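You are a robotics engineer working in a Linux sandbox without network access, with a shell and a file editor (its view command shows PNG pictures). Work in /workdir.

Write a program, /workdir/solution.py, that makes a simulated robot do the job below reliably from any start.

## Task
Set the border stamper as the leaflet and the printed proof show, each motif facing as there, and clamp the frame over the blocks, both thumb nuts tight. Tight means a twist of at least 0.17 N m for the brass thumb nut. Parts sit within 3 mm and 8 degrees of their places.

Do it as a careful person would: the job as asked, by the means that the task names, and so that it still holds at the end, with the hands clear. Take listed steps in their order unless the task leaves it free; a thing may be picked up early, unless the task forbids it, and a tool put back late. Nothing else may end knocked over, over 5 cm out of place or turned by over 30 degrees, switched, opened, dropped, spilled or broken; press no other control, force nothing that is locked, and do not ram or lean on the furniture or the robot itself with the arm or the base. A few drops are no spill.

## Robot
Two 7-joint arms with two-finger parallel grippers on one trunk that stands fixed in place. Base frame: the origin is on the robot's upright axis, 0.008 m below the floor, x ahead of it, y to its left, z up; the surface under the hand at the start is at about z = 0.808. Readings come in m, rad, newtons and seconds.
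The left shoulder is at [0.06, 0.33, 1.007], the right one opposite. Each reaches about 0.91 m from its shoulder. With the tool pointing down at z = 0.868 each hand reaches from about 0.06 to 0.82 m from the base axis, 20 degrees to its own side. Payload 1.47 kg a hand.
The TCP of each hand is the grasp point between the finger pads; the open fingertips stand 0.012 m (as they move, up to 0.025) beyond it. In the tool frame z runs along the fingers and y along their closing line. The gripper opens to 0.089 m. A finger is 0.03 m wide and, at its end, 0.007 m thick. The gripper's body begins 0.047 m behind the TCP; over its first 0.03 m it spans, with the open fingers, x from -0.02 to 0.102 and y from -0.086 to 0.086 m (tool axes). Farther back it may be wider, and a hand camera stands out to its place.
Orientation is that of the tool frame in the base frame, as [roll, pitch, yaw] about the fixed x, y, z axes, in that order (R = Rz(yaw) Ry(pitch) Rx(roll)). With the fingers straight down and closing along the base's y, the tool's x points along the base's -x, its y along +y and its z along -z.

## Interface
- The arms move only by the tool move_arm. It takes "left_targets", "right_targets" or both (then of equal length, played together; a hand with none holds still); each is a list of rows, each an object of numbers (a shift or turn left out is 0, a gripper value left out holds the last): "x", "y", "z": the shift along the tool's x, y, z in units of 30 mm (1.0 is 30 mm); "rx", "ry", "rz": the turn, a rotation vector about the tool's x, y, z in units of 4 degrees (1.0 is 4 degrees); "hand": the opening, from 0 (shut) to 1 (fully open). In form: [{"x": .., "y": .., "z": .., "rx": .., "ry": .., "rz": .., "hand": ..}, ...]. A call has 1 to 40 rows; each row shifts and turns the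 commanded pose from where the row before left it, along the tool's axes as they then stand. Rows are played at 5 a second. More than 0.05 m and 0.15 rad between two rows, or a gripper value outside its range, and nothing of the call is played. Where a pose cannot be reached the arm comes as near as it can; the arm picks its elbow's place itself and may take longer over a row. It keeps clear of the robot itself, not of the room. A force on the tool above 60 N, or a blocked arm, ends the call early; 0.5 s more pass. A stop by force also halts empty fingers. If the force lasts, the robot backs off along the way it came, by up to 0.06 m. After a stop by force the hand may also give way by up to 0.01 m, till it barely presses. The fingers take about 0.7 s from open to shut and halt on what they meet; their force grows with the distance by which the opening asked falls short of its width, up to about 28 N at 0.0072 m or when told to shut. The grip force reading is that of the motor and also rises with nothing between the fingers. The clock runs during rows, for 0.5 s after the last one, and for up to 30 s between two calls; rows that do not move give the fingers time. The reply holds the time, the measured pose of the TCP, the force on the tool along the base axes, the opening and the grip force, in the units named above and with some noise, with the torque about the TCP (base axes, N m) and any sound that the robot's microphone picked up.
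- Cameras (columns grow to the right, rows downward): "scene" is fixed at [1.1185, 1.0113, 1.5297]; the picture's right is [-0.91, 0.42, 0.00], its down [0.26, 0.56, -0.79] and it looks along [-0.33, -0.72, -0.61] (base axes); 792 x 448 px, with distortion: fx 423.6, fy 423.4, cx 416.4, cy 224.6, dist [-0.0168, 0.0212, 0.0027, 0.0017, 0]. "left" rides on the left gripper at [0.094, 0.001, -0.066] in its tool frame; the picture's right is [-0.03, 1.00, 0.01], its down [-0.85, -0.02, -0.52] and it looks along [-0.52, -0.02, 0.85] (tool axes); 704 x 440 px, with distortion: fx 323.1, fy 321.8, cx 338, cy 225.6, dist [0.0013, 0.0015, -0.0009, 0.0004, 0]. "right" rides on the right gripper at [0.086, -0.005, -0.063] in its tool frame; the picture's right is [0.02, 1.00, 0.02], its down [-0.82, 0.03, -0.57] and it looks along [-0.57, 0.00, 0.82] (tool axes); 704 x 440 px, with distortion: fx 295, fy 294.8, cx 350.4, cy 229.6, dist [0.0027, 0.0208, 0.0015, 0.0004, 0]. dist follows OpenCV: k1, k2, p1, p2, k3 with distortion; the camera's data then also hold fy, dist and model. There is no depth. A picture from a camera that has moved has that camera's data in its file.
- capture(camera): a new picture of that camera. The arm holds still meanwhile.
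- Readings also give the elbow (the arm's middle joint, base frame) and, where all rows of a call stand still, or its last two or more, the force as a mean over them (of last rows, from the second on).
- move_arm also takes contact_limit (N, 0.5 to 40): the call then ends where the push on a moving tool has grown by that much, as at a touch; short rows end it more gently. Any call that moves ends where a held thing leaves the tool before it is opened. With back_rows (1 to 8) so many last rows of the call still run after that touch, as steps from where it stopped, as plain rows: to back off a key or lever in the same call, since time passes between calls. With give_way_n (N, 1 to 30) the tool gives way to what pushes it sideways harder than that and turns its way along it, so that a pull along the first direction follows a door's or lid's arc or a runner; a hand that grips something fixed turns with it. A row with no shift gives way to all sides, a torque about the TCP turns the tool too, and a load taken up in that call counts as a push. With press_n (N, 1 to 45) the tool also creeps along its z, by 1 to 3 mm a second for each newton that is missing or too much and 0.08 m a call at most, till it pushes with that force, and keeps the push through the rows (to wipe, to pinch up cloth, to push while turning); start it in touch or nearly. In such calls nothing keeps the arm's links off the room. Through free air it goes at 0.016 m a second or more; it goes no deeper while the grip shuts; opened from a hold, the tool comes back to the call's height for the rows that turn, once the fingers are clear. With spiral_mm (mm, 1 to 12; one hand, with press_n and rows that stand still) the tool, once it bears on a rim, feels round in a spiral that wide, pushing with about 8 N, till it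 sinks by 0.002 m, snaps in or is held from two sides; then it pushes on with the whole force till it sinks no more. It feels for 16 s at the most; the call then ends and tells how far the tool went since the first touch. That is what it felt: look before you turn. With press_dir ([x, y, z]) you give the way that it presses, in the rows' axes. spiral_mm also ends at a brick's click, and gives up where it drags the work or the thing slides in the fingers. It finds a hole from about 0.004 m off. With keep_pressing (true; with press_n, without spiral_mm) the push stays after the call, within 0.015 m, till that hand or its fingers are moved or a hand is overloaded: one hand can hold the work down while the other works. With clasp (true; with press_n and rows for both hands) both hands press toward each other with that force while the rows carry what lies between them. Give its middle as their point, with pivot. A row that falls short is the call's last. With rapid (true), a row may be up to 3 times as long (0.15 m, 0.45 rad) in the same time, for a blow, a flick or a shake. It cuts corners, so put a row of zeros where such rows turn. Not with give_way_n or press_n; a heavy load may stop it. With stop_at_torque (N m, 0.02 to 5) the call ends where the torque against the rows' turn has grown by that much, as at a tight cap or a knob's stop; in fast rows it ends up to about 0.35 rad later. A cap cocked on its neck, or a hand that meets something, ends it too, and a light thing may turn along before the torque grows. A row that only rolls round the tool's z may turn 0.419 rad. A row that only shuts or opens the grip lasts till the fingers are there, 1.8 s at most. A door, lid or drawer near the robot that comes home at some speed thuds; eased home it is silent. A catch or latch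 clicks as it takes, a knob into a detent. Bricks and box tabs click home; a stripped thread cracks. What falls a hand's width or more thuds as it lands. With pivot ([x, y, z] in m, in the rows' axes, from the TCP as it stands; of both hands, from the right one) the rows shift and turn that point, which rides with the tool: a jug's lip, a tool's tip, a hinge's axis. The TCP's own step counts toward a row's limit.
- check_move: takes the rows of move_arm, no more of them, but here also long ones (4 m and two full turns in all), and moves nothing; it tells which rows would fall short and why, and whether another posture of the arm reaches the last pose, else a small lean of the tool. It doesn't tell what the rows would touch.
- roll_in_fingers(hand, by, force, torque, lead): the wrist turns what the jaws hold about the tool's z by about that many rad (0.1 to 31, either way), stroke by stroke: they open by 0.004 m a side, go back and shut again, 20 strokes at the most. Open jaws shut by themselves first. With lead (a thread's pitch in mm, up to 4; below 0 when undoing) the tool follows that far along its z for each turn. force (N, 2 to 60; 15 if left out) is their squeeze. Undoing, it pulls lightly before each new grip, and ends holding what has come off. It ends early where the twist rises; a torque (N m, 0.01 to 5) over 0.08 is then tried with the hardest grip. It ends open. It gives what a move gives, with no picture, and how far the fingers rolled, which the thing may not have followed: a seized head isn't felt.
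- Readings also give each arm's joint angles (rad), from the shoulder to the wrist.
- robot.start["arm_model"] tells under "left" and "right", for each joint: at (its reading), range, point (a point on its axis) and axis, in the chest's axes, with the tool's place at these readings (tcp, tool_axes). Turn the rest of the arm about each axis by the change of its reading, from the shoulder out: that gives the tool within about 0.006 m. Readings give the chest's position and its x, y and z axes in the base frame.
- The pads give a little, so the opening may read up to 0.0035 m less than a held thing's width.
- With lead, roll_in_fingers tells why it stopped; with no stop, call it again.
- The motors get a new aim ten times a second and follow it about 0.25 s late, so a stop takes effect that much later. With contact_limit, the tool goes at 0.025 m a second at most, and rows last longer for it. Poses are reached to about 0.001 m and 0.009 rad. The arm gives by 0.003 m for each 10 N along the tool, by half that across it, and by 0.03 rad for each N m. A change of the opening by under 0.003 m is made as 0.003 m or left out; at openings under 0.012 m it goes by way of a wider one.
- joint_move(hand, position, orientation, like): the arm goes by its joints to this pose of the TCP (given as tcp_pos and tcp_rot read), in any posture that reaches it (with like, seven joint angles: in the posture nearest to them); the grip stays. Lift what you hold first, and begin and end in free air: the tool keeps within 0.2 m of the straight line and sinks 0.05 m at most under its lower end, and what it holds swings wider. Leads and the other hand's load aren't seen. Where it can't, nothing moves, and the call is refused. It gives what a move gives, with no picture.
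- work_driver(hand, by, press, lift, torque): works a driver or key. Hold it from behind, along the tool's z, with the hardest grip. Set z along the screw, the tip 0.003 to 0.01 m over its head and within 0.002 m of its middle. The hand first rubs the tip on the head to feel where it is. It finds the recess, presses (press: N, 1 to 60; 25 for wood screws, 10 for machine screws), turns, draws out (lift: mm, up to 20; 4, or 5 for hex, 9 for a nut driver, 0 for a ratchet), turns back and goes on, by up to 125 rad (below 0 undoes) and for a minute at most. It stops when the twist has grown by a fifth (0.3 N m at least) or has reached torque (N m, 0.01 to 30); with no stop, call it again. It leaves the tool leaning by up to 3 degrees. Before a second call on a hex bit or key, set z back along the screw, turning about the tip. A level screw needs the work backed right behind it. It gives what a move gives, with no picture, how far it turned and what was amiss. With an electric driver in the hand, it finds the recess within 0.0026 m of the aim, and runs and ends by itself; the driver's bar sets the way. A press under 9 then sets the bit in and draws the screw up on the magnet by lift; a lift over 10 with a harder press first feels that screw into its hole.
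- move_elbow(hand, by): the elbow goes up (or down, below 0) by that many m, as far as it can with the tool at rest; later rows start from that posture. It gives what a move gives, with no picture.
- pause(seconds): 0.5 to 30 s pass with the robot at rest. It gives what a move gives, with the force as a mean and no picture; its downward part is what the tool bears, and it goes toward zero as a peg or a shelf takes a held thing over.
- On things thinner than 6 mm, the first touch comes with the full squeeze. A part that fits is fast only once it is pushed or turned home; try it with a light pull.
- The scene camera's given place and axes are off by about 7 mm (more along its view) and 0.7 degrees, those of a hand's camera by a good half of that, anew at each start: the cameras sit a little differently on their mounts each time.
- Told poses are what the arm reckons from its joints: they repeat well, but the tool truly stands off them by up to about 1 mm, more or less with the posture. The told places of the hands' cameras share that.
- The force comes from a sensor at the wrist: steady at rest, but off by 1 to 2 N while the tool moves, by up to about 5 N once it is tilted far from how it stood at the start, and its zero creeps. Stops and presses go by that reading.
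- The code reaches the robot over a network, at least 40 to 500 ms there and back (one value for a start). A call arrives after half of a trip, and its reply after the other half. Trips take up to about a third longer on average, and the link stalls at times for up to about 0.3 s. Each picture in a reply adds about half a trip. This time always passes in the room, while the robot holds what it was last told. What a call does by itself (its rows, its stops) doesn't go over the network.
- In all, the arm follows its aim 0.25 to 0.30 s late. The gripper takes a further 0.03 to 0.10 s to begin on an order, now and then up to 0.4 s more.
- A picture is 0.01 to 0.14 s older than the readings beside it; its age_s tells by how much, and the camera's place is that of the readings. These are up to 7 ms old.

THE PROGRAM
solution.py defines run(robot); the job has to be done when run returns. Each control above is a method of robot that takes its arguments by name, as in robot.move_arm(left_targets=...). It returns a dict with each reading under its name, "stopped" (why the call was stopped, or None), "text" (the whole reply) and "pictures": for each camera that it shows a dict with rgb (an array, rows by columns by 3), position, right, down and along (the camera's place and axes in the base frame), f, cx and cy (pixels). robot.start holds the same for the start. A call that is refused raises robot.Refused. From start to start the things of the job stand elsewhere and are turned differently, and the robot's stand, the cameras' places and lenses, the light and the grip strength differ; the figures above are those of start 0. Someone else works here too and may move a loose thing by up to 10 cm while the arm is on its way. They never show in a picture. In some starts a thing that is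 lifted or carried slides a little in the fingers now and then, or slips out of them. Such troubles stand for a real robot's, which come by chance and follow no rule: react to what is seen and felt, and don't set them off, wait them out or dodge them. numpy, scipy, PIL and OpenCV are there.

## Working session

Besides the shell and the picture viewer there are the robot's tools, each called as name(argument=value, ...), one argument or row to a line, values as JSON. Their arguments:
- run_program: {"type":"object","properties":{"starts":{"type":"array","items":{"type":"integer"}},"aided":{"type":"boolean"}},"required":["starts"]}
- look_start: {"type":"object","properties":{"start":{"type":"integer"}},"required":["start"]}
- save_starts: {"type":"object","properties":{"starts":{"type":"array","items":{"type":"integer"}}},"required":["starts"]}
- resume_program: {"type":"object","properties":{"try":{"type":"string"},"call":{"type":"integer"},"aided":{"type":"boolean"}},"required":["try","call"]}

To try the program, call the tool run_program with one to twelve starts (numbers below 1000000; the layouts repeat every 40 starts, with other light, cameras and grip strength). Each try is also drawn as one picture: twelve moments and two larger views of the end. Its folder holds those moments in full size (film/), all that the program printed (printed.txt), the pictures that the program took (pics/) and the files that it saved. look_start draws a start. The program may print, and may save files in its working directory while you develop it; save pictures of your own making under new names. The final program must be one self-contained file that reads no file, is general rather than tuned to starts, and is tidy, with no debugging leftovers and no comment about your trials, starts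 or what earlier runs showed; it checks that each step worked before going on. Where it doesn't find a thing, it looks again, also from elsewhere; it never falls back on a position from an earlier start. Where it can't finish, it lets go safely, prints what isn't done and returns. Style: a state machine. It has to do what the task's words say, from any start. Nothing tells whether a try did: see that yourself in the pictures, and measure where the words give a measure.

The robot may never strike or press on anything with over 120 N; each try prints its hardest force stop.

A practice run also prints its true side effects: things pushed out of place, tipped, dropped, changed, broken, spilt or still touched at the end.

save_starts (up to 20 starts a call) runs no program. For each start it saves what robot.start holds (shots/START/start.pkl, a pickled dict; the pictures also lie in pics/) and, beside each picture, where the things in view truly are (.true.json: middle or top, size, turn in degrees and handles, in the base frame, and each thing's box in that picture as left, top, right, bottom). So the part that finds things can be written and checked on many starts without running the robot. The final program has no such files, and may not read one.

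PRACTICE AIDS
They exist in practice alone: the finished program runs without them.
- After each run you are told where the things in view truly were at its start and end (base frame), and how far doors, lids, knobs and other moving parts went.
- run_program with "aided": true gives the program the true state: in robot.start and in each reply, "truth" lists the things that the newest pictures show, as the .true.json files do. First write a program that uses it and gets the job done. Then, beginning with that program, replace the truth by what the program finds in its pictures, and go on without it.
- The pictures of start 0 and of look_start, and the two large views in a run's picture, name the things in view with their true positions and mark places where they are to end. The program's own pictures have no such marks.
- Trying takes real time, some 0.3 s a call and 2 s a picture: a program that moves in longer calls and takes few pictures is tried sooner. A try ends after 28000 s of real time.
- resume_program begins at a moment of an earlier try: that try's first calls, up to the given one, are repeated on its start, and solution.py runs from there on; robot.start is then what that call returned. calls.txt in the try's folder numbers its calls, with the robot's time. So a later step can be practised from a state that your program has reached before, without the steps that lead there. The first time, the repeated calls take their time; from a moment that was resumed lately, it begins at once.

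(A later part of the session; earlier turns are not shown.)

View /workdir/view/sc0.png

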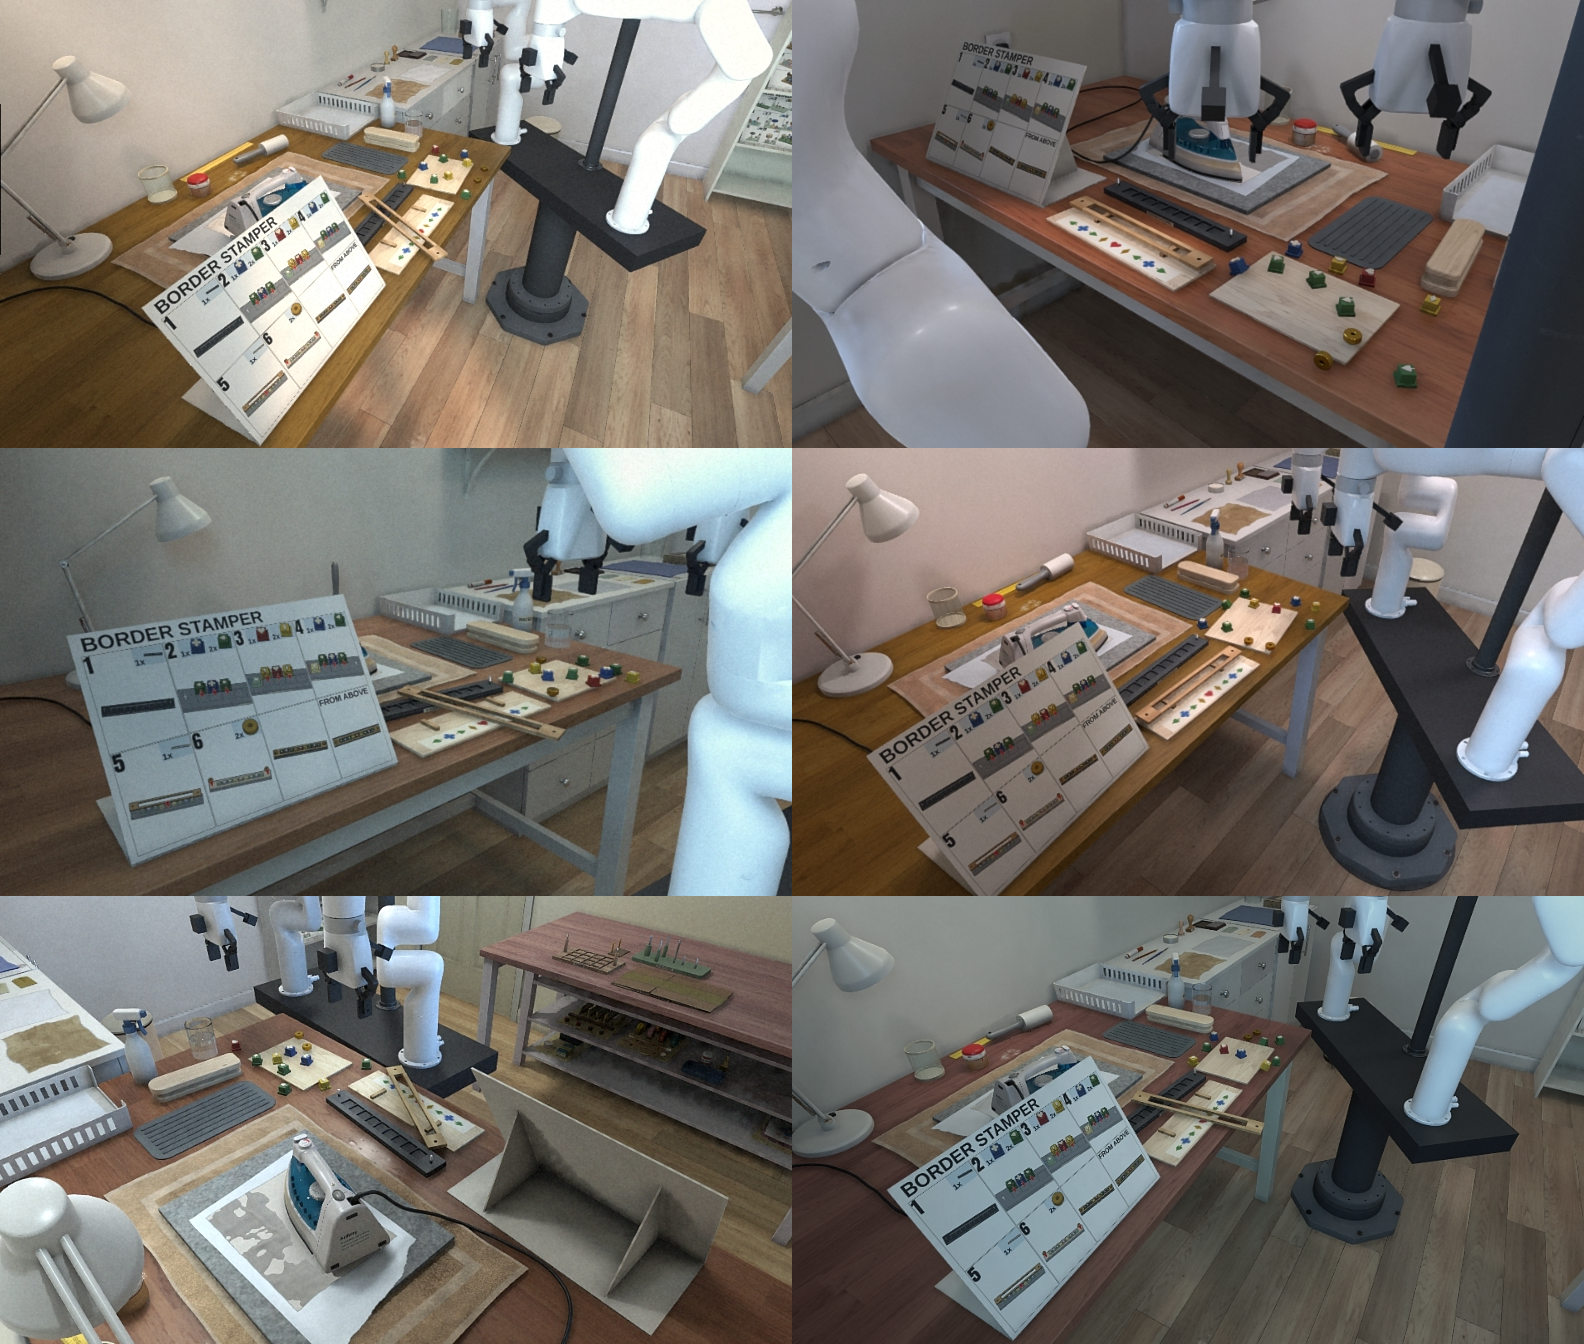

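```bash
cd /workdir; cat > dev/lib0.py <<'E'
import numpy as np, cv2, pickle, time
from scipy.spatial.transform import Rotation as Rot
def Rrpy(r): return Rot.from_euler('xyz',r).as_matrix()
def down(yaw=0.0,tilt=0.0):
    R=np.array([[-1,0,0],[0,1,0],[0,0,-1.]])
    return Rot.from_euler('z',yaw).as_matrix()@Rot.from_euler('y',-tilt).as_matrix()@R
class B:
    def __init__(s,robot):
        s.r=robot; s.last=robot.start; s.n=0
    def pose(s,h): return np.array(s.last[h+'_tcp_pos']),Rrpy(s.last[h+'_tcp_rot'])
    def rows(s,h,p,R,step=0.04,turn=0.13,hand=None):
        p0,R0=s.pose(h)
        rv=Rot.from_matrix(R0.T@R).as_rotvec()
        n=int(max(1,np.ceil(np.linalg.norm(p-p0)/step),np.ceil(np.linalg.norm(rv)/turn)))
        rows=[];Rc=R0
        for i in range(n):
            d=Rc.T@(p-p0)/n/0.03; w=rv/n/np.radians(4)
            row=dict(x=d[0],y=d[1],z=d[2],rx=w[0],ry=w[1],rz=w[2])
            if hand is not None: row['hand']=hand
            rows.append({k:float(v) for k,v in row.items()}); Rc=Rc@Rot.from_rotvec(rv/n).as_matrix()
        return rows
    def go(s,h,p,R,step=0.04,turn=0.13,hand=None,**kw):
        p=np.array(p,float)
        rows=s.rows(h,p,R,step,turn,hand)
        for i in range(0,len(rows),40):
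            s.last=s.r.move_arm(**{h+'_targets':rows[i:i+40]},**kw)
        q,Q=s.pose(h)
        print('go',h,p.round(4),'err',((q-p)*1000).round(1),np.degrees(Rot.from_matrix(R.T@Q).as_rotvec()).round(2),s.last['stopped'],s.last[h+'_contact_force'],s.last[h+'_grip_width'],s.last['time'])
        return s.last
    def grip(s,h,w):
        s.last=s.r.move_arm(**{h+'_targets':[{'hand':w/0.089}]})
        print('grip',w,s.last[h+'_grip_width'],s.last[h+'_gripper_force'],s.last[h+'_tcp_pos'],s.last[h+'_contact_force'],s.last['stopped'])
    def cap(s,c,name=None):
        r=s.r.capture(camera=c); s.n+=1
        pickle.dump(r,open(f'{name or "cap%03d"%s.n}.pkl','wb'))
        return r
E
cat dev/lib0.py > solution.py; cat >> solution.py <<'E'
def run(robot):
    b=B(robot)
    print([a for a in dir(robot) if not a.startswith('_')])
    T=robot.start['truth']; print(T)
    if isinstance(T,dict): T=T['things']
    bed=[t for t in T if t['name']=='stamper bed'][0]
    c=np.array(bed['centre'])
    b.go('right',[0.3,-0.4,1.1],down())
    print(b.last.keys(), b.last['text'], b.last['pictures'].keys())
    # leaflet
    b.go('left',[0.2,0.45,1.05],down(0.3,0.2)); r=b.cap('left'); print(r.keys(), r['text'])
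    b.go('left',[c[0]+0.02,c[1],1.0],down(0,-0.55)); b.cap('left')
    b.go('left',[c[0]+0.02,c[1]+0.1,0.9],down(0,-0.55)); b.cap('left')
    b.go('left',[c[0]+0.02,c[1]-0.1,0.9],down(0,-0.55)); b.cap('left')
    b.go('left',[c[0]+0.02,c[1]-0.12,0.87],down(0,0)); b.cap('left')
    b.go('left',[c[0]-0.05,c[1]-0.15,0.87],down(0,0)); b.cap('left')
    b.go('left',[0.3,0.4,1.1],down())
    for t in T:
        if 'nut' in t['name'] or t['name'] in('red heart block','yellow diamond block'):
            p=np.array(t['centre'])
            b.go('right',p+[0.02,0,0.12],down())
            b.go('right',p+[0.02,0,0.045],down()); b.cap('right')
            b.go('right',p+[0.02,0,0.12],down())
    b.go('right',[0.42,-0.15,1.0],down(0,-0.6)); b.cap('right')
E
```

```text
(no output)
```

run_program(
  starts=[16],
  aided=true,
)

```text
start 16: the program ran to its end; ended at 55 s after 36 calls; force stops 0; side effects: none; picture: runs/004_start16/film.png
truly, at the start (base frame, m): stamper bed middle [0.438, 0.206, 0.815], turned -90.0 degrees; green leaf block middle [0.437, -0.017, 0.814], turned -115.0 degrees; blue flower block middle [0.257, -0.259, 0.809], turned -91.0 degrees; green leaf block middle [0.333, -0.068, 0.818], turned 128.0 degrees; yellow diamond block middle [0.365, -0.173, 0.818], turned 136.0 degrees; red heart block middle [0.407, -0.343, 0.809], turned 164.0 degrees; yellow diamond block middle [0.265, -0.16, 0.809], turned 36.0 degrees; green leaf block middle [0.495, -0.26, 0.809], turned 53.0 degrees; blue flower block middle [0.493, -0.125, 0.809], turned 13.0 degrees; green leaf block middle [0.432, -0.156, 0.818], turned 98.0 degrees; clamp frame middle [0.374, 0.161, 0.818], turned 66.0 degrees; brass thumb nut middle [0.305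, -0.314, 0.805], turned 30.0 degrees; brass thumb nut middle [0.287, -0.06, 0.814], turned -107.0 degrees; block board middle [0.373, -0.143, 0.802], turned -88.0 degrees; proof board middle [0.335, 0.176, 0.806], turned -90.0 degrees; filling cup middle [0.538, -0.377, 0.845], turned 56.0 degrees
truly, at the end (base frame, m): stamper bed middle [0.438, 0.206, 0.815], turned -90.0 degrees; green leaf block middle [0.437, -0.017, 0.814], turned -115.0 degrees; blue flower block middle [0.257, -0.259, 0.809], turned -91.0 degrees; green leaf block middle [0.333, -0.068, 0.818], turned 128.0 degrees; yellow diamond block middle [0.385, -0.105, 0.818], turned 132.0 degrees; red heart block middle [0.407, -0.343, 0.809], turned 164.0 degrees; yellow diamond block middle [0.265, -0.16, 0.809], turned 36.0 degrees; green leaf block middle [0.495, -0.26, 0.809], turned 53.0 degrees; blue flower block middle [0.493, -0.125, 0.809], turned 13.0 degrees; green leaf block middle [0.432, -0.156, 0.818], turned 98.0 degrees; clamp frame middle [0.374, 0.161, 0.818], turned 66.0 degrees; brass thumb nut middle [0.305, -0.314, 0.805], turned 30.0 degrees; brass thumb nut middle [0.287, -0.06, 0.814], turned -107.0 degrees; block board middle [0.373, -0.143, 0.802], turned -88.0 degrees; filling cup middle [0.538, -0.377, 0.845], turned 56.0 degrees; leaflet middle [0.352, 0.604, 0.93], turned -87.0 degrees
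truly, parts that move: spray button slides from 0 (shut) to 5 (open) mm: -0 at the start, -0 to -0 on the way, -0 at the end; filler flap turns from 0 (shut) to 125 (open) degrees: 0 at the start, 0 to 0 on the way, 0 at the end
, 1.061] dict_keys([])
go left [0.2  0.45 1.05] err [ 0.1  0.2 -0.1] [ 0.08 -0.17 -0.03] None [-0.3, -0.1, 0.1] 0.0888 4.9
dict_keys(['stopped', 'text', 'taken', 'truth', 'pictures']) taken
go left [0.458 0.206 1.   ] err [-1.1  0.1 -1.2] [-0.04  0.   -0.08] None [-0.1, -0.1, 0.3] 0.0888 9.1
go left [0.458 0.306 0.9  ] err [ 0.1 -1.2  0.2] [0.21 0.17 0.17] None [-0.2, 0.2, -0.4] 0.0888 12.1
go left [0.458 0.106 0.9  ] err [-0.3 -0.7 -1.4] [-0.04  0.29  0.13] None [-0.3, -0.2, -0.9] 0.0888 14.7
go left [0.458 0.086 0.87 ] err [0.2 1.1 0.3] [-0.32  0.   -0.09] None [-0.1, 0.2, 0.0] 0.0888 18.1
go left [0.388 0.056 0.87 ] err [ 0.3  0.9 -0.3] [ 0.21 -0.4   0.03] None [0.3, -0.4, 0.0] 0.0888 20.0
go left [0.3 0.4 1.1] err [ 0.6 -1.4  0.8] [0.09 0.11 0.21] None [0.2, 0.1, -0.2] 0.0888 23.6
go right [ 0.385 -0.173  0.938] err [-0.2 -0.4 -0.7] [0.21 0.23 0.21] None [0.6, -0.6, 0.1] 0.0888 26.2
go right [ 0.385 -0.173  0.863] err [-0.2  0.3  0. ] [ 0.09  0.11 -0.44] None [0.1, -0.5, 0.1] 0.0888 27.5
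go right [ 0.385 -0.173  0.938] err [-0.7  0.7  0.5] [-0.32 -0.63  0.03] None [-0.1, 0.4, 0.1] 0.0888 29.3
go right [ 0.427 -0.343  0.929] err [ 0.  -1.1 -0.1] [0.02 0.52 0.02] None [0.2, 0.3, -0.1] 0.0888 31.2
go right [ 0.427 -0.343  0.854] err [ 0.2  0.8 -0.3] [0.09 0.   0.09] None [0.4, 0.1, -0.4] 0.0888 32.5
go right [ 0.427 -0.343  0.929] err [-0.5 -0.2 -0.2] [ 0.09 -0.23 -0.03] None [0.2, -0.4, -0.2] 0.0888 34.4
go right [ 0.285 -0.16   0.929] err [-0.6 -0.6  0.7] [ 0.21 -0.11 -0.03] None [0.5, -0.2, -0.3] 0.0888 36.6
go right [ 0.285 -0.16   0.854] err [-0.4  0.3  0.4] [-0.38  0.4   0.09] None [-0.1, -0.1, -0.2] 0.0888 37.9
go right [ 0.285 -0.16   0.929] err [ 0.3  0.9 -0.1] [-0.09 -0.46  0.09] None [0.2, 0.1, -0.4] 0.0888 39.8
go right [ 0.325 -0.314  0.925] err [ 0.7 -0.6 -0.1] [ 0.09  0.11 -0.03] None [0.2, -0.1, -0.1] 0.0888 41.6
go right [ 0.325 -0.314  0.85 ] err [-0.6  0.2 -0. ] [ 0.09  0.29 -0.09] None [0.0, -0.1, -0.1] 0.0888 42.9
go right [ 0.325 -0.314  0.925] err [-0.2  0.5  0.3] [ 0.03 -0.23 -0.09] None [0.2, 0.1, -0.3] 0.0888 44.7
go right [ 0.307 -0.06   0.934] err [ 0.7 -1.4  0.7] [-0.09 -0.11  0.03] None [0.2, -0.1, -0.1] 0.0888 47.8
go right [ 0.307 -0.06   0.859] err [ 0.2  0.7 -0.2] [-0.09 -0.11  0.03] None [0.2, -0.1, 0.1] 0.0888 49.9
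go right [ 0.307 -0.06   0.934] err [ 0.5  0.7 -0.1] [0.03 0.11 0.02] None [0.4, 0.0, 0.1] 0.0888 51.8
go right [ 0.42 -0.15  1.  ] err [-0.1 -0.1 -0.3] [-0.09  0.   -0.17] None [-0.4, -0.7, 0.2] 0.0888 53.9
```

```bash
cd /workdir/runs/004_start16; ls . pics; head -c 300 printed.txt; echo; grep -A25 -m1 '^go right' printed.txt | cut -c1-600; head calls.txt | cut -c1-200
cat > /workdir/dev/mont.py <<'E'
import sys,cv2,numpy as np
out=sys.argv[1]; cols=int(sys.argv[2]); sc=float(sys.argv[3])
ims=[cv2.imread(f) for f in sys.argv[4:]]
h=max(i.shape[0] for i in ims); w=max(i.shape[1] for i in ims)
o=[]
for f,i in zip(sys.argv[4:],ims):
    c=np.zeros((h,w,3),np.uint8); c[:i.shape[0],:i.shape[1]]=i
    c=cv2.resize(c,None,fx=sc,fy=sc,interpolation=cv2.INTER_CUBIC if sc>1 else cv2.INTER_AREA)
    cv2.putText(c,'/'.join(f.split('/')[-3:]),(3,12),0,0.4,(0,255,255),1)
    o.append(c)
while len(o)%cols: o.append(o[0]*0)
cv2.imwrite(out,np.vstack([np.hstack(o[i:i+cols]) for i in range(0,len(o),cols)]))
E
python3 /workdir/dev/mont.py /workdir/view/a.png 2 1.3 $(ls pics/*left.png | tail -6)
```

```text
.:
calls.txt
cap001.pkl
cap002.pkl
cap003.pkl
cap004.pkl
cap005.pkl
cap006.pkl
cap007.pkl
cap008.pkl
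cap009.pkl
cap010.pkl
cap011.pkl
cap012.pkl
film
film.png
pics
printed.txt
solution.py

pics:
000_left.json
000_left.png
000_right.json
000_right.png
000_scene.json
000_scene.png
003_left.json
003_left.png
006_left.json
006_left.png
009_left.json
009_left.png
011_left.json
011_left.png
014_left.json
014_left.png
016_left.json
016_left.png
021_right.json
021_right.png
026_right.json
026_right.png
031_right.json
031_right.png
036_right.json
036_right.png
041_right.json
041_right.png
045_right.json
045_right.png
['Refused', 'start']
[{'name': 'stamper bed', 'centre': [0.438, 0.206, 0.815], 'size': [0.35, 0.056, 0.035], 'yaw': -90.0, 'tilt': 0, 'foot_top_z': [0.798, 0.833]}, {'name': 'green leaf block', 'centre': [0.437, -0.017, 0.814], 'size': [0.026, 0.026, 0.023], 'yaw': -115.0, 'tilt': 28, 'foot_top_z': 
go right [ 0.3 -0.4  1.1] err [-0.5 -0.4  0.1] [-0.09 -0.17 -0.03] None [0.4, 0.0, -0.1] 0.0888 2.0
dict_keys(['stopped', 'text', 'time', 'left_tcp_pos', 'left_tcp_rot', 'left_contact_force', 'left_wrist_torque', 'left_grip_width', 'left_gripper_force', 'left_joint angles', 'left_elbow', 'right_tcp_pos', 'right_tcp_rot', 'right_contact_force', 'right_wrist_torque', 'right_grip_width', 'right_gripper_force', 'right_joint angles', 'right_elbow', "right joints allow a turn about the tool's z of", 'chest position', 'chest axes', 'head pan, tilt', 'truth', 'pictures']) time: 2.0
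left_tcp_pos: [0.3638, 0.1445, 1.1082]
left_tcp_rot: [-3.142, 0.0, -3.141]
left_contact_force: [-0.2, 0.2, 0.1]
left_wrist_torque: [-0.03, -0.01, 0.0]
left_grip_width: 0.0888
left_gripper_force: 0.0
left_joint angles: [1.098, -0.45, -0.414, 2.026, -0.176, 1.532, -2.414]
left_elbow: [0.04, 0.415, 1.2919]
right_tcp_pos: [0.2995, -0.4004, 1.1001]
right_tcp_rot: [3.14, 0.003, -3.141]
right_contact_force: [0.4, 0.0, -0.1]
right_wrist_torque: [0.02, 0.07, 0.0]
right_grip_width: 0.0888
right_gripper_force: 0.1
right_joint angles: [1.173, -1.236, -0.599, 2.218, -0.628, 2.004, -2.489]
right_elbow: [-0.0151, -0.583, 1.144]
right joints allow a turn about the tool's z of: [6.283, -1.396]
chest position: [-0.0002, 0.0001, 1.007]
chest axes: [[1.0, -0.0001, 0.0], [0.0001, 1.0, -0.0001], [0.0, 0.0001, 1.0]]
head pan, tilt: [0.105, 1.061] dict_keys([])
go left [0.2  0.45 1.05] err [ 0.1  0.2 -0.1] [ 0.08 -0.17 -0.03] None [-0.3, -0.1, 0.1] 0.0888 4.9
dict_keys(['stopped', 'text', 'taken', 'truth', 'pictures']) taken
go left [0.458 0.206 1.   ] err [-1.1  0.1 -1.2] [-0.04  0.   -0.08] None [-0.1, -0.1, 0.3] 0.0888 9.1
go left [0.458 0.306 0.9  ] err [ 0.1 -1.2  0.2] [0.21 0.17 0.17] None [-0.2, 0.2, -0.4] 0.0888 12.1
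1 2.0 s move_arm
2 4.9 s move_arm
3 5.2 s capture
4 9.1 s move_arm
5 9.5 s capture
6 12.1 s move_arm
7 12.5 s capture
8 14.7 s move_arm
9 15.1 s capture
10 18.1 s move_arm
```

View /workdir/view/a.png

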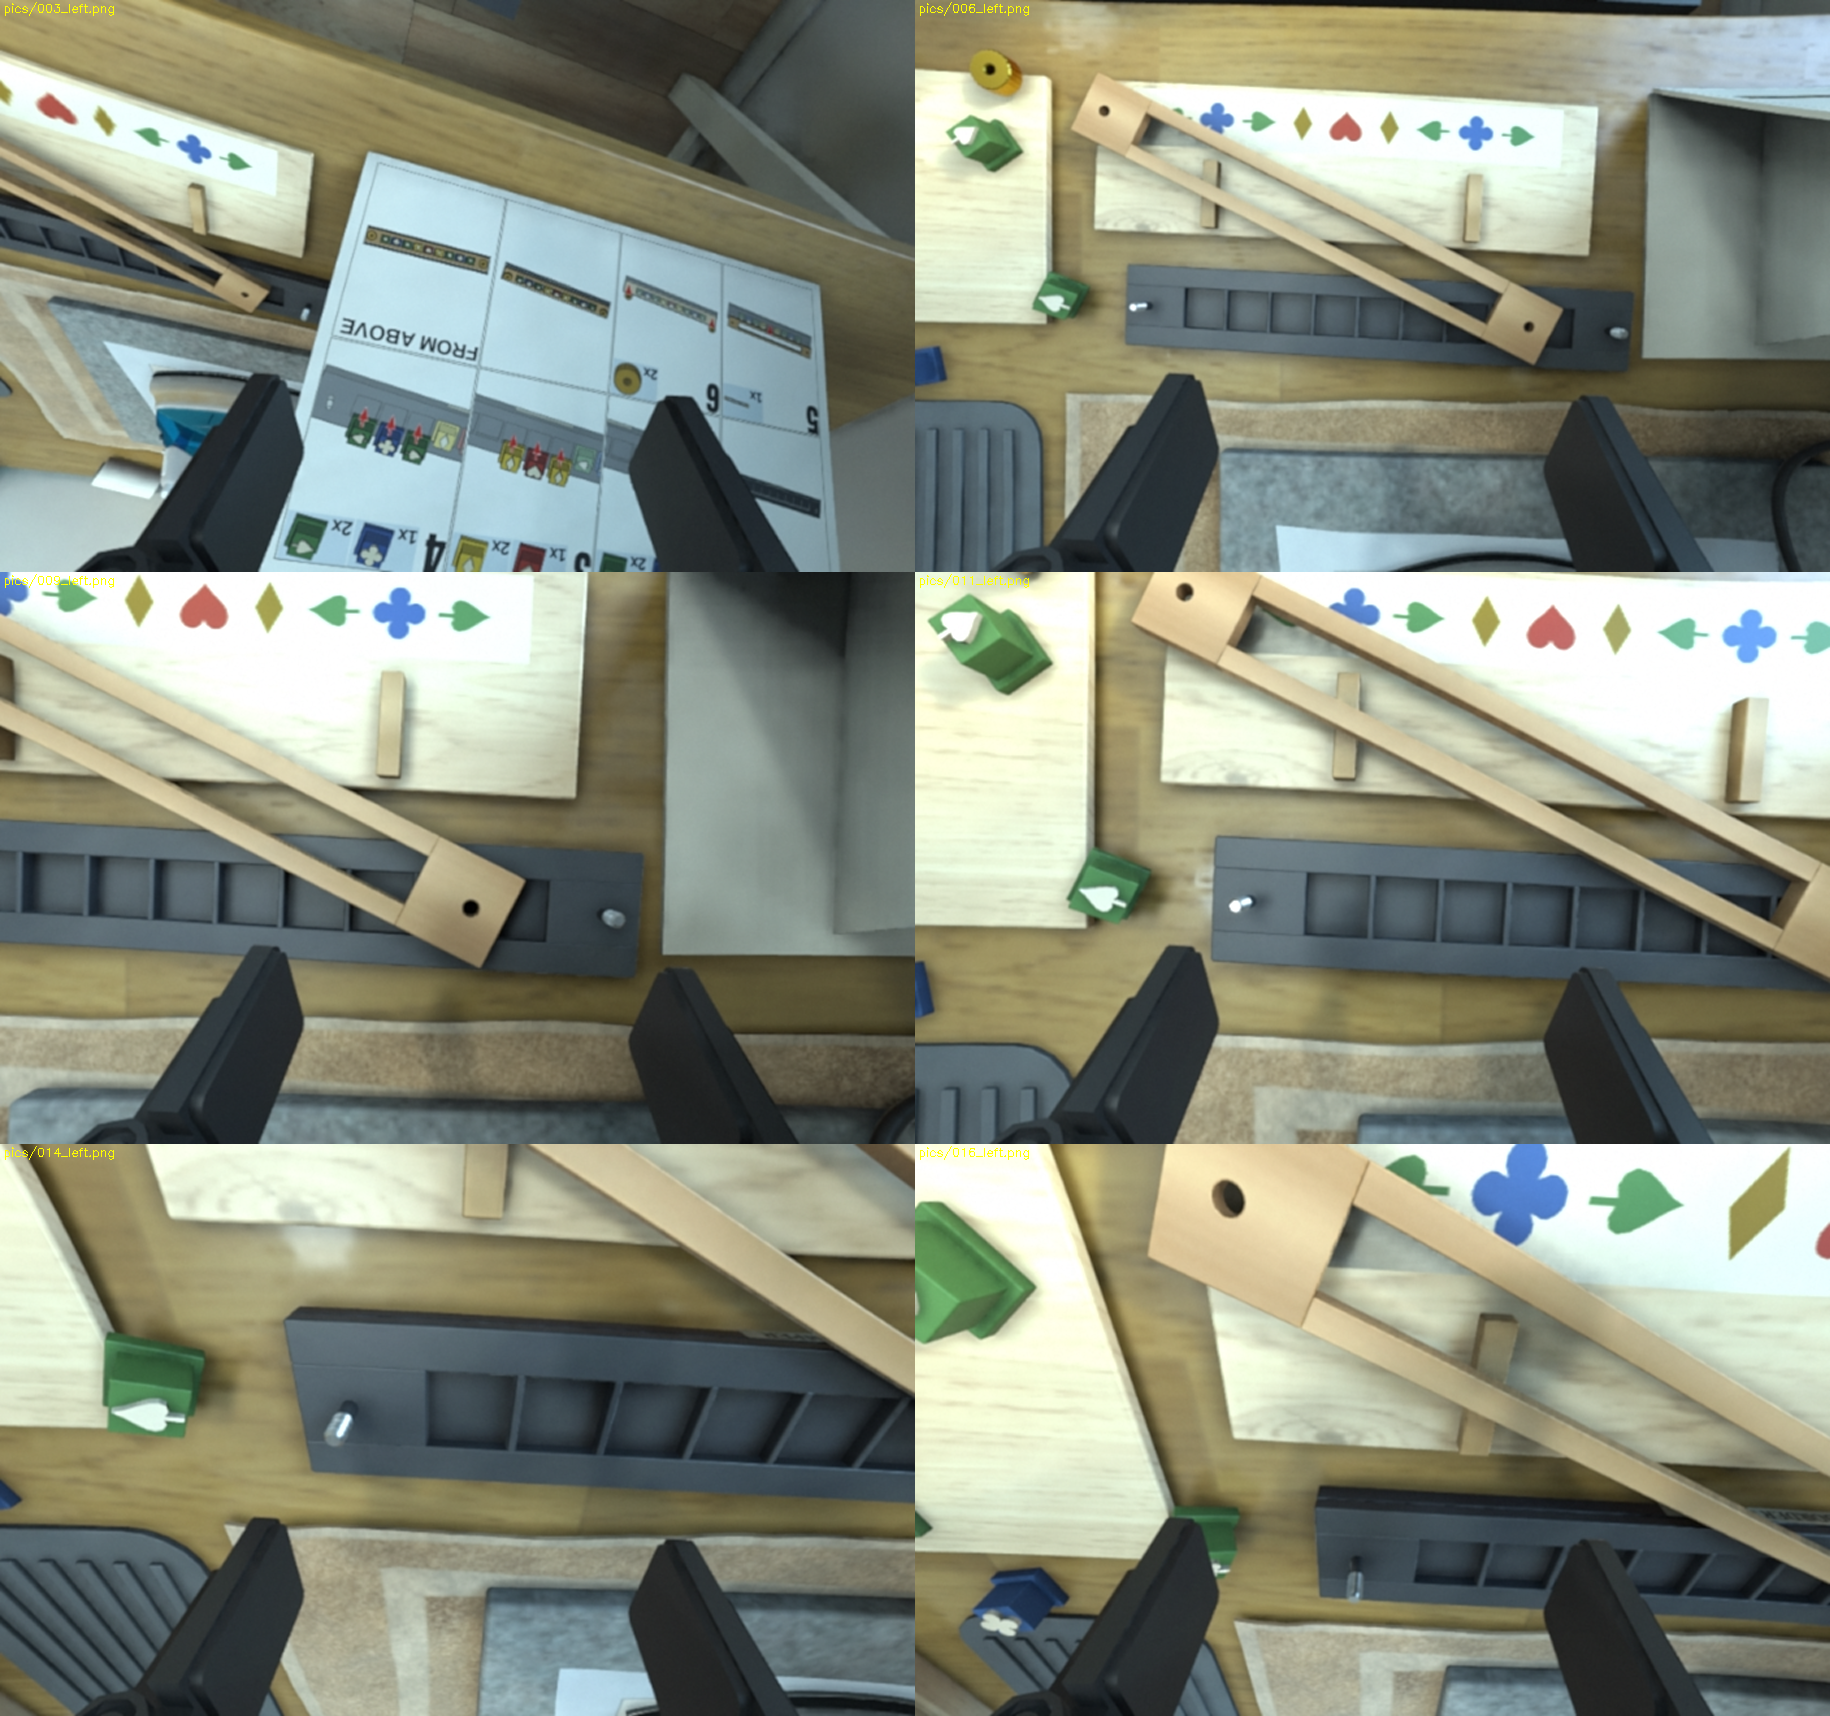

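```bash
cd /workdir/runs/004_start16; python3 /workdir/dev/mont.py /workdir/view/a.png 2 1.2 $(ls pics/*right.png | tail -6); cd /workdir; cat > dev/stats2.py <<'E'
import json,glob,pickle,numpy as np
for s in range(28):
    st=pickle.load(open(f'shots/{s}/start.pkl','rb'))
    T={}
    for c in ['scene','left','right']:
        for t in json.load(open(f'shots/{s}/pics/000_{c}.true.json'))['things']:
            T[(t['name'],tuple(t['centre']))]=t
    T=list(T.values())
    bed=[t for t in T if t['name']=='stamper bed'][0]
    a=np.radians(bed['yaw']);u=np.array([np.cos(a),np.sin(a)]);v=np.array([-u[1],u[0]]);c=np.array(bed['centre'][:2])
    loc=lambda t:(np.array([u,v])@(np.array(t['centre'][:2])-c)).round(3).tolist()
    bl=[t for t in T if t['name'].endswith('block') or 'nut' in t['name']]
    L=np.array([loc(t) for t in bl])
    far=c-u*.16;near=c+u*.16
    D=np.linalg.norm(L[:,None]-L[None],axis=2)+np.eye(len(L))
    print(s,'farL %.2f nearL %.2f nearR %.2f'%(np.linalg.norm(far-[.06,.33]),np.linalg.norm(near-[.06,.33]),np.linalg.norm(near-[.06,-.33])),'u',L[:,0].min(),L[:,0].max(),'v',L[:,1].min(),L[:,1].max(),'mind %.3f'%D.min(),[(t['name'][:9],t['tilt']) for t in bl if t['tilt']>1],set(tuple(t['size']) for t in bl)-{(.026,.026,.023),(.026,.026,.015)}, [(t['name'],loc(t),(t['yaw']-bed['yaw']+90)%180-90) for t in T if t['name'] in('proof board','leaflet','clamp frame')])
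print([t for t in T if t['name'] in('proof board','leaflet')])
E
python3 dev/stats2.py; grep -ho '"name": *"[^"]*"' shots/*/pics/*.true.json | sort | uniq -c
```

```text
0 farL 0.87 nearL 0.71 nearR 0.67 u 0.21 0.463 v -0.195 0.046 mind 0.052 [] set() [('clamp frame', [-0.023, -0.074], 65.0)]
1 farL 0.79 nearL 0.62 nearR 0.73 u 0.228 0.554 v -0.158 0.072 mind 0.056 [('blue flow', 30), ('brass thu', 90)] set() [('clamp frame', [0.019, -0.107], 1.0)]
2 farL 0.66 nearL 0.70 nearR 0.78 u 0.221 0.489 v -0.131 0.079 mind 0.051 [] set() [('clamp frame', [0.038, -0.101], -65.0), ('proof board', [0.019, -0.115], 7.0)]
3 farL 0.85 nearL 0.75 nearR 0.67 u 0.233 0.517 v -0.21 0.042 mind 0.061 [('green lea', 28)] set() [('clamp frame', [0.004, -0.103], -3.0)]
4 farL 0.54 nearL 0.36 nearR 0.83 u 0.233 0.56 v -0.145 0.08 mind 0.048 [] set() [('clamp frame', [0.02, -0.113], -25.0), ('proof board', [0.02, -0.111], 3.0)]
5 farL 0.87 nearL 0.67 nearR 0.80 u 0.227 0.505 v -0.144 0.097 mind 0.047 [('green lea', 22), ('yellow di', 22)] set() [('clamp frame', [0.019, -0.104], -73.0)]
6 farL 0.84 nearL 0.71 nearR 0.64 u 0.204 0.526 v -0.168 0.086 mind 0.055 [('green lea', 22)] set() [('clamp frame', [-0.014, -0.1], 7.0), ('proof board', [-0.011, -0.124], 7.0)]
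7 farL 0.86 nearL 0.69 nearR 0.71 u 0.225 0.58 v -0.171 0.033 mind 0.060 [] set() [('clamp frame', [0.017, -0.115], 7.0), ('proof board', [0.02, -0.141], 7.0)]
8 farL 0.53 nearL 0.57 nearR 0.65 u 0.201 0.51 v -0.212 -0.039 mind 0.051 [('brass thu', 47)] set() [('clamp frame', [-0.012, -0.119], -81.0), ('proof board', [-0.002, -0.142], 1.0)]
9 farL 0.86 nearL 0.70 nearR 0.66 u 0.217 0.505 v -0.199 0.044 mind 0.057 [('green lea', 26)] set() [('clamp frame', [-0.007, -0.106], 7.0)]
10 farL 0.88 nearL 0.71 nearR 0.71 u 0.209 0.501 v -0.129 0.093 mind 0.053 [] set() [('clamp frame', [0.038, -0.103], -48.0)]
11 farL 0.83 nearL 0.65 nearR 0.76 u 0.209 0.541 v -0.206 0.049 mind 0.054 [('green lea', 101)] set() [('clamp frame', [-0.018, -0.118], 36.0)]
12 farL 0.80 nearL 0.63 nearR 0.75 u 0.205 0.496 v -0.192 0.039 mind 0.059 [('brass thu', 49)] set() [('clamp frame', [-0.025, -0.094], 5.0)]
13 farL 0.85 nearL 0.73 nearR 0.71 u 0.201 0.509 v -0.228 0.015 mind 0.052 [('yellow di', 23), ('green lea', 20)] set() [('clamp frame', [0.011, -0.145], 0.0)]
14 farL 0.83 nearL 0.69 nearR 0.77 u 0.193 0.493 v -0.235 -0.024 mind 0.045 [] set() [('clamp frame', [-0.007, -0.107], 7.0)]
15 farL 0.86 nearL 0.73 nearR 0.68 u 0.215 0.554 v -0.239 0.002 mind 0.055 [('yellow di', 19), ('brass thu', 34)] set() [('clamp frame', [-0.008, -0.112], -1.0)]
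16 farL 0.38 nearL 0.47 nearR 0.53 u 0.223 0.549 v -0.181 0.057 mind 0.047 [('green lea', 28)] set() [('clamp frame', [0.045, -0.064], -24.0), ('proof board', [0.03, -0.103], 0.0)]
17 farL 0.86 nearL 0.69 nearR 0.69 u 0.25 0.519 v -0.186 0.058 mind 0.056 [] set() [('clamp frame', [-0.004, -0.132], -31.0)]
18 farL 0.51 nearL 0.55 nearR 0.63 u 0.244 0.496 v -0.197 0.046 mind 0.045 [('blue flow', 22)] set() [('clamp frame', [-0.003, -0.125], 35.0), ('proof board', [-0.006, -0.129], 0.0)]
19 farL 0.55 nearL 0.59 nearR 0.68 u 0.243 0.489 v -0.202 0.038 mind 0.060 [('red heart', 30)] set() [('clamp frame', [0.001, -0.111], 58.0), ('proof board', [0.01, -0.127], -1.0)]
20 farL 0.87 nearL 0.73 nearR 0.72 u 0.234 0.516 v -0.192 0.047 mind 0.049 [('green lea', 16)] set() [('clamp frame', [0.015, -0.079], -84.0)]
21 farL 0.82 nearL 0.66 nearR 0.70 u 0.228 0.554 v -0.175 0.066 mind 0.061 [] set() [('clamp frame', [0.024, -0.074], -71.0)]
22 farL 0.66 nearL 0.52 nearR 0.85 u 0.229 0.575 v -0.17 0.059 mind 0.054 [('green lea', 27), ('yellow di', 20)] set() [('clamp frame', [-0.007, -0.108], 5.0), ('proof board', [-0.005, -0.133], 5.0)]
23 farL 0.85 nearL 0.73 nearR 0.70 u 0.22 0.528 v -0.175 0.047 mind 0.043 [] set() [('clamp frame', [0.031, -0.084], -50.0)]
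24 farL 0.88 nearL 0.73 nearR 0.71 u 0.269 0.506 v -0.214 0.002 mind 0.046 [] set() [('clamp frame', [0.021, -0.107], 20.0)]
25 farL 0.52 nearL 0.37 nearR 0.81 u 0.216 0.493 v -0.179 0.055 mind 0.045 [('yellow di', 28), ('brass thu', 51)] set() [('clamp frame', [-0.006, -0.084], -1.0), ('proof board', [-0.006, -0.109], -1.0)]
26 farL 0.85 nearL 0.74 nearR 0.60 u 0.167 0.514 v -0.212 0.036 mind 0.059 [('green lea', 20), ('green lea', 15)] set() [('clamp frame', [-0.049, -0.113], 59.0)]
27 farL 0.88 nearL 0.73 nearR 0.69 u 0.284 0.58 v -0.15 0.069 mind 0.045 [] set() [('clamp frame', [0.051, -0.08], -25.0)]
[]
     75 "name": "block board"
    168 "name": "blue flower block"
    168 "name": "brass thumb nut"
     84 "name": "clamp frame"
      3 "name": "filler flap"
     75 "name": "filling cup"
    336 "name": "green leaf block"
     30 "name": "proof board"
     84 "name": "red heart block"
      3 "name": "spray button"
     84 "name": "stamper bed"
     42 "name": "trigger"
      3 "name": "water sprayer"
     15 "name": "wooden clapper"
    168 "name": "yellow diamond block"
```

View /workdir/view/a.png

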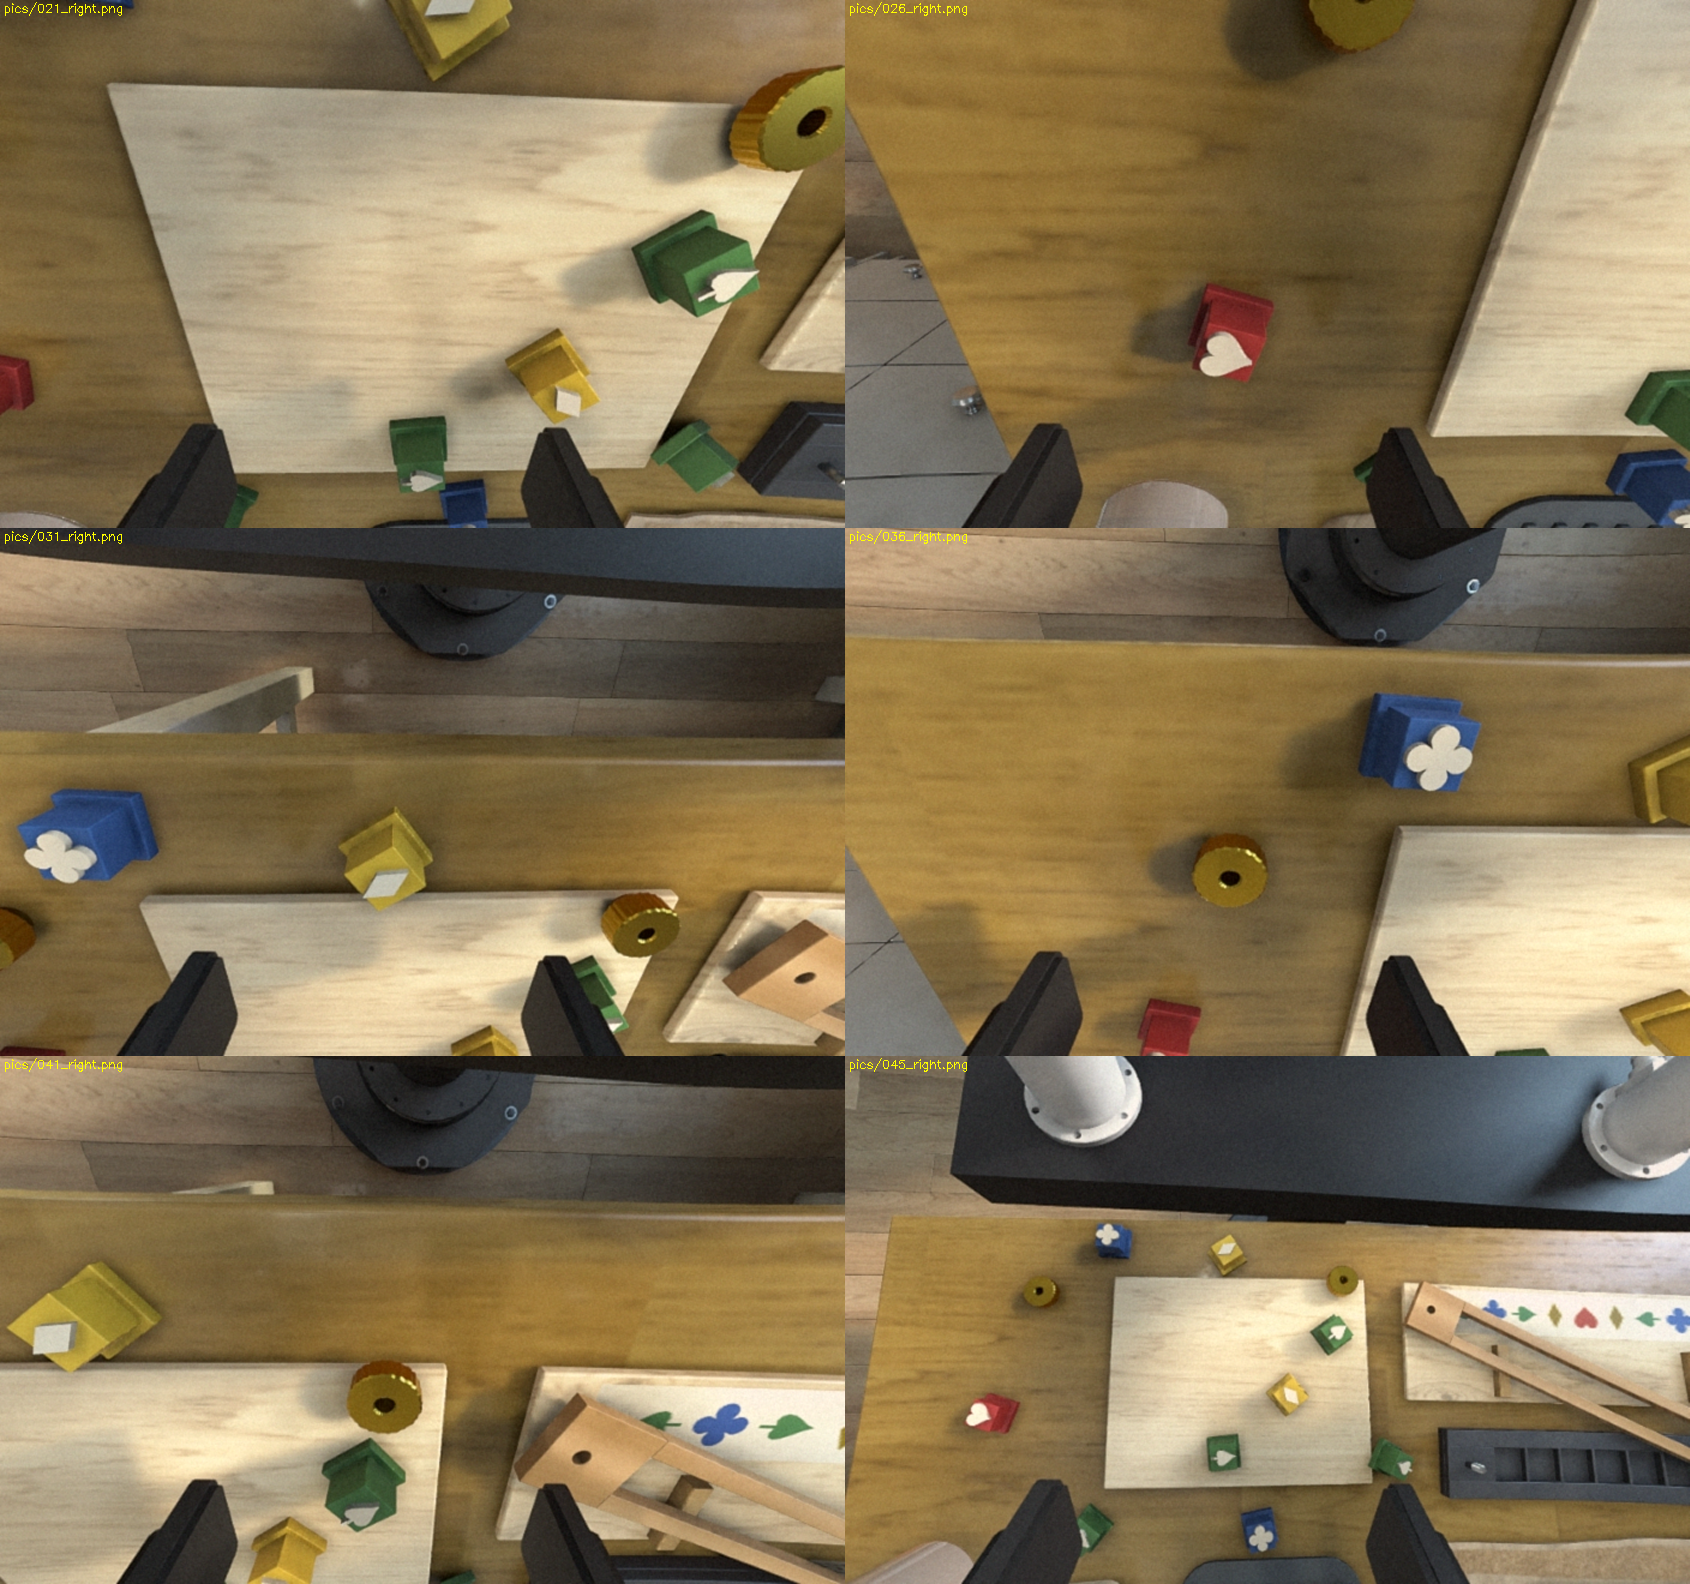

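```bash
cd /workdir; cat > dev/common.py <<'E'
import json,glob,pickle,numpy as np,cv2
def truth(s):
    T={}
    for c in ['scene','left','right']:
        for t in json.load(open(f'/workdir/shots/{s}/pics/000_{c}.true.json'))['things']:
            T[(t['name'],tuple(t['centre']))]=t
    return list(T.values())
def start(s): return pickle.load(open(f'/workdir/shots/{s}/start.pkl','rb'))
def proj(p,X):
    R=np.array([p['right'],p['down'],p['along']]);q=(X-np.array(p['position']))@R.T
    z=np.maximum(q[...,2],1e-3);x=q[...,0]/z;y=q[...,1]/z
    k1,k2,p1,p2,k3=p['dist'];r=np.minimum(x*x+y*y,3);g=1+k1*r+k2*r*r+k3*r**3
    return np.stack([p['f']*(x*g+2*p1*x*y+p2*(r+2*x*x))+p['cx'],p['fy']*(y*g+p1*(r+2*y*y)+2*p2*x*y)+p['cy']],-1)
def ortho(p,o,ex,ey,w,h,res):
    a,b=np.meshgrid((np.arange(w)-w/2)*res,(np.arange(h)-h/2)*res)
    X=o+a[...,None]*ex+b[...,None]*ey
    uv=proj(p,X).astype(np.float32)
    return cv2.remap(p['rgb'],uv[...,0],uv[...,1],cv2.INTER_CUBIC)
E
cat > dev/map.py <<'E'
from common import *
o=[]
for s in [0,3,7,10,13,15,19,24,27,20,22,26]:
    T=truth(s);st=start(s)
    bed=[t for t in T if t['name']=='stamper bed'][0]
    a=np.radians(bed['yaw']);u=np.array([np.cos(a),np.sin(a),0]);v=np.array([-u[1],u[0],0]);c=np.array(bed['centre']);c[2]=bed['foot_top_z'][0]+0.005
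    O=c+0.2*u-0.04*v;res=0.0018
    im=ortho(st['pictures']['scene'],O,u,-v,620,380,res)[...,::-1].copy()
    for y,col in((.33,(0,255,0)),(-.33,(0,0,255))):
        d=np.array([.06,y,0])-O
        cv2.circle(im,(int(310+d@u/res),int(190-d@v/res)),int(.70/res),col,1)
    cv2.putText(im,str(s),(5,20),0,.7,(0,255,255),2);o.append(im)
cv2.imwrite('/workdir/view/a.png',np.vstack([np.hstack(o[i:i+3]) for i in range(0,12,3)]))
E
cd dev; python3 map.py; cd ..
cat dev/lib0.py > solution.py; cat >> solution.py <<'E'
def run(robot):
    b=B(robot)
    T=robot.start['truth']
    bed=[t for t in T if t['name']=='stamper bed'][0]
    c=np.array(bed['centre']); z0=bed['foot_top_z'][0]
    a=np.radians(bed['yaw']);u=np.array([np.cos(a),np.sin(a),0]);v=np.array([-u[1],u[0],0])
    c[2]=z0
    Z=np.array([0,0,1.])
    R=down(a)
    b.go('right',[0.3,-0.4,1.1],down())
    # close-ups
    for du in (-0.12,0,0.12):
        b.go('left',c+du*u+0.04*v+Z*0.06,down(a+np.pi/2,-0.55)); b.cap('left')
    b.go('left',c+0.12*u+0.0*v+Z*0.06,down(a+np.pi/2,0.5)); b.cap('left')
    b.go('left',c+0.0*u+0.0*v+Z*0.06,down(a+np.pi/2,0.5)); b.cap('left')
    b.go('left',c+Z*0.1,R); b.cap('left')
    b.go('left',c+Z*0.022,R,step=0.01); b.cap('left')
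    b.grip('left',0.0); b.cap('left')
    b.go('left',c+Z*0.05,R,step=0.003,contact_limit=15)
    r=robot.pause(seconds=1);print(r['left_contact_force'],r['left_wrist_torque'])
    r=b.cap('left'); print([t for t in r['truth'] if t['name']=='stamper bed'])
    if not b.last['stopped']:
        b.go('left',c+Z*0.05+v*0.07,R,step=0.01)
        b.go('left',c+Z*0.02+v*0.07,R,step=0.003,contact_limit=5)
    b.grip('left',0.089)
    b.go('left',b.pose('left')[0]+Z*0.1,R); b.cap('left')
E
```

```text
(no output)
```

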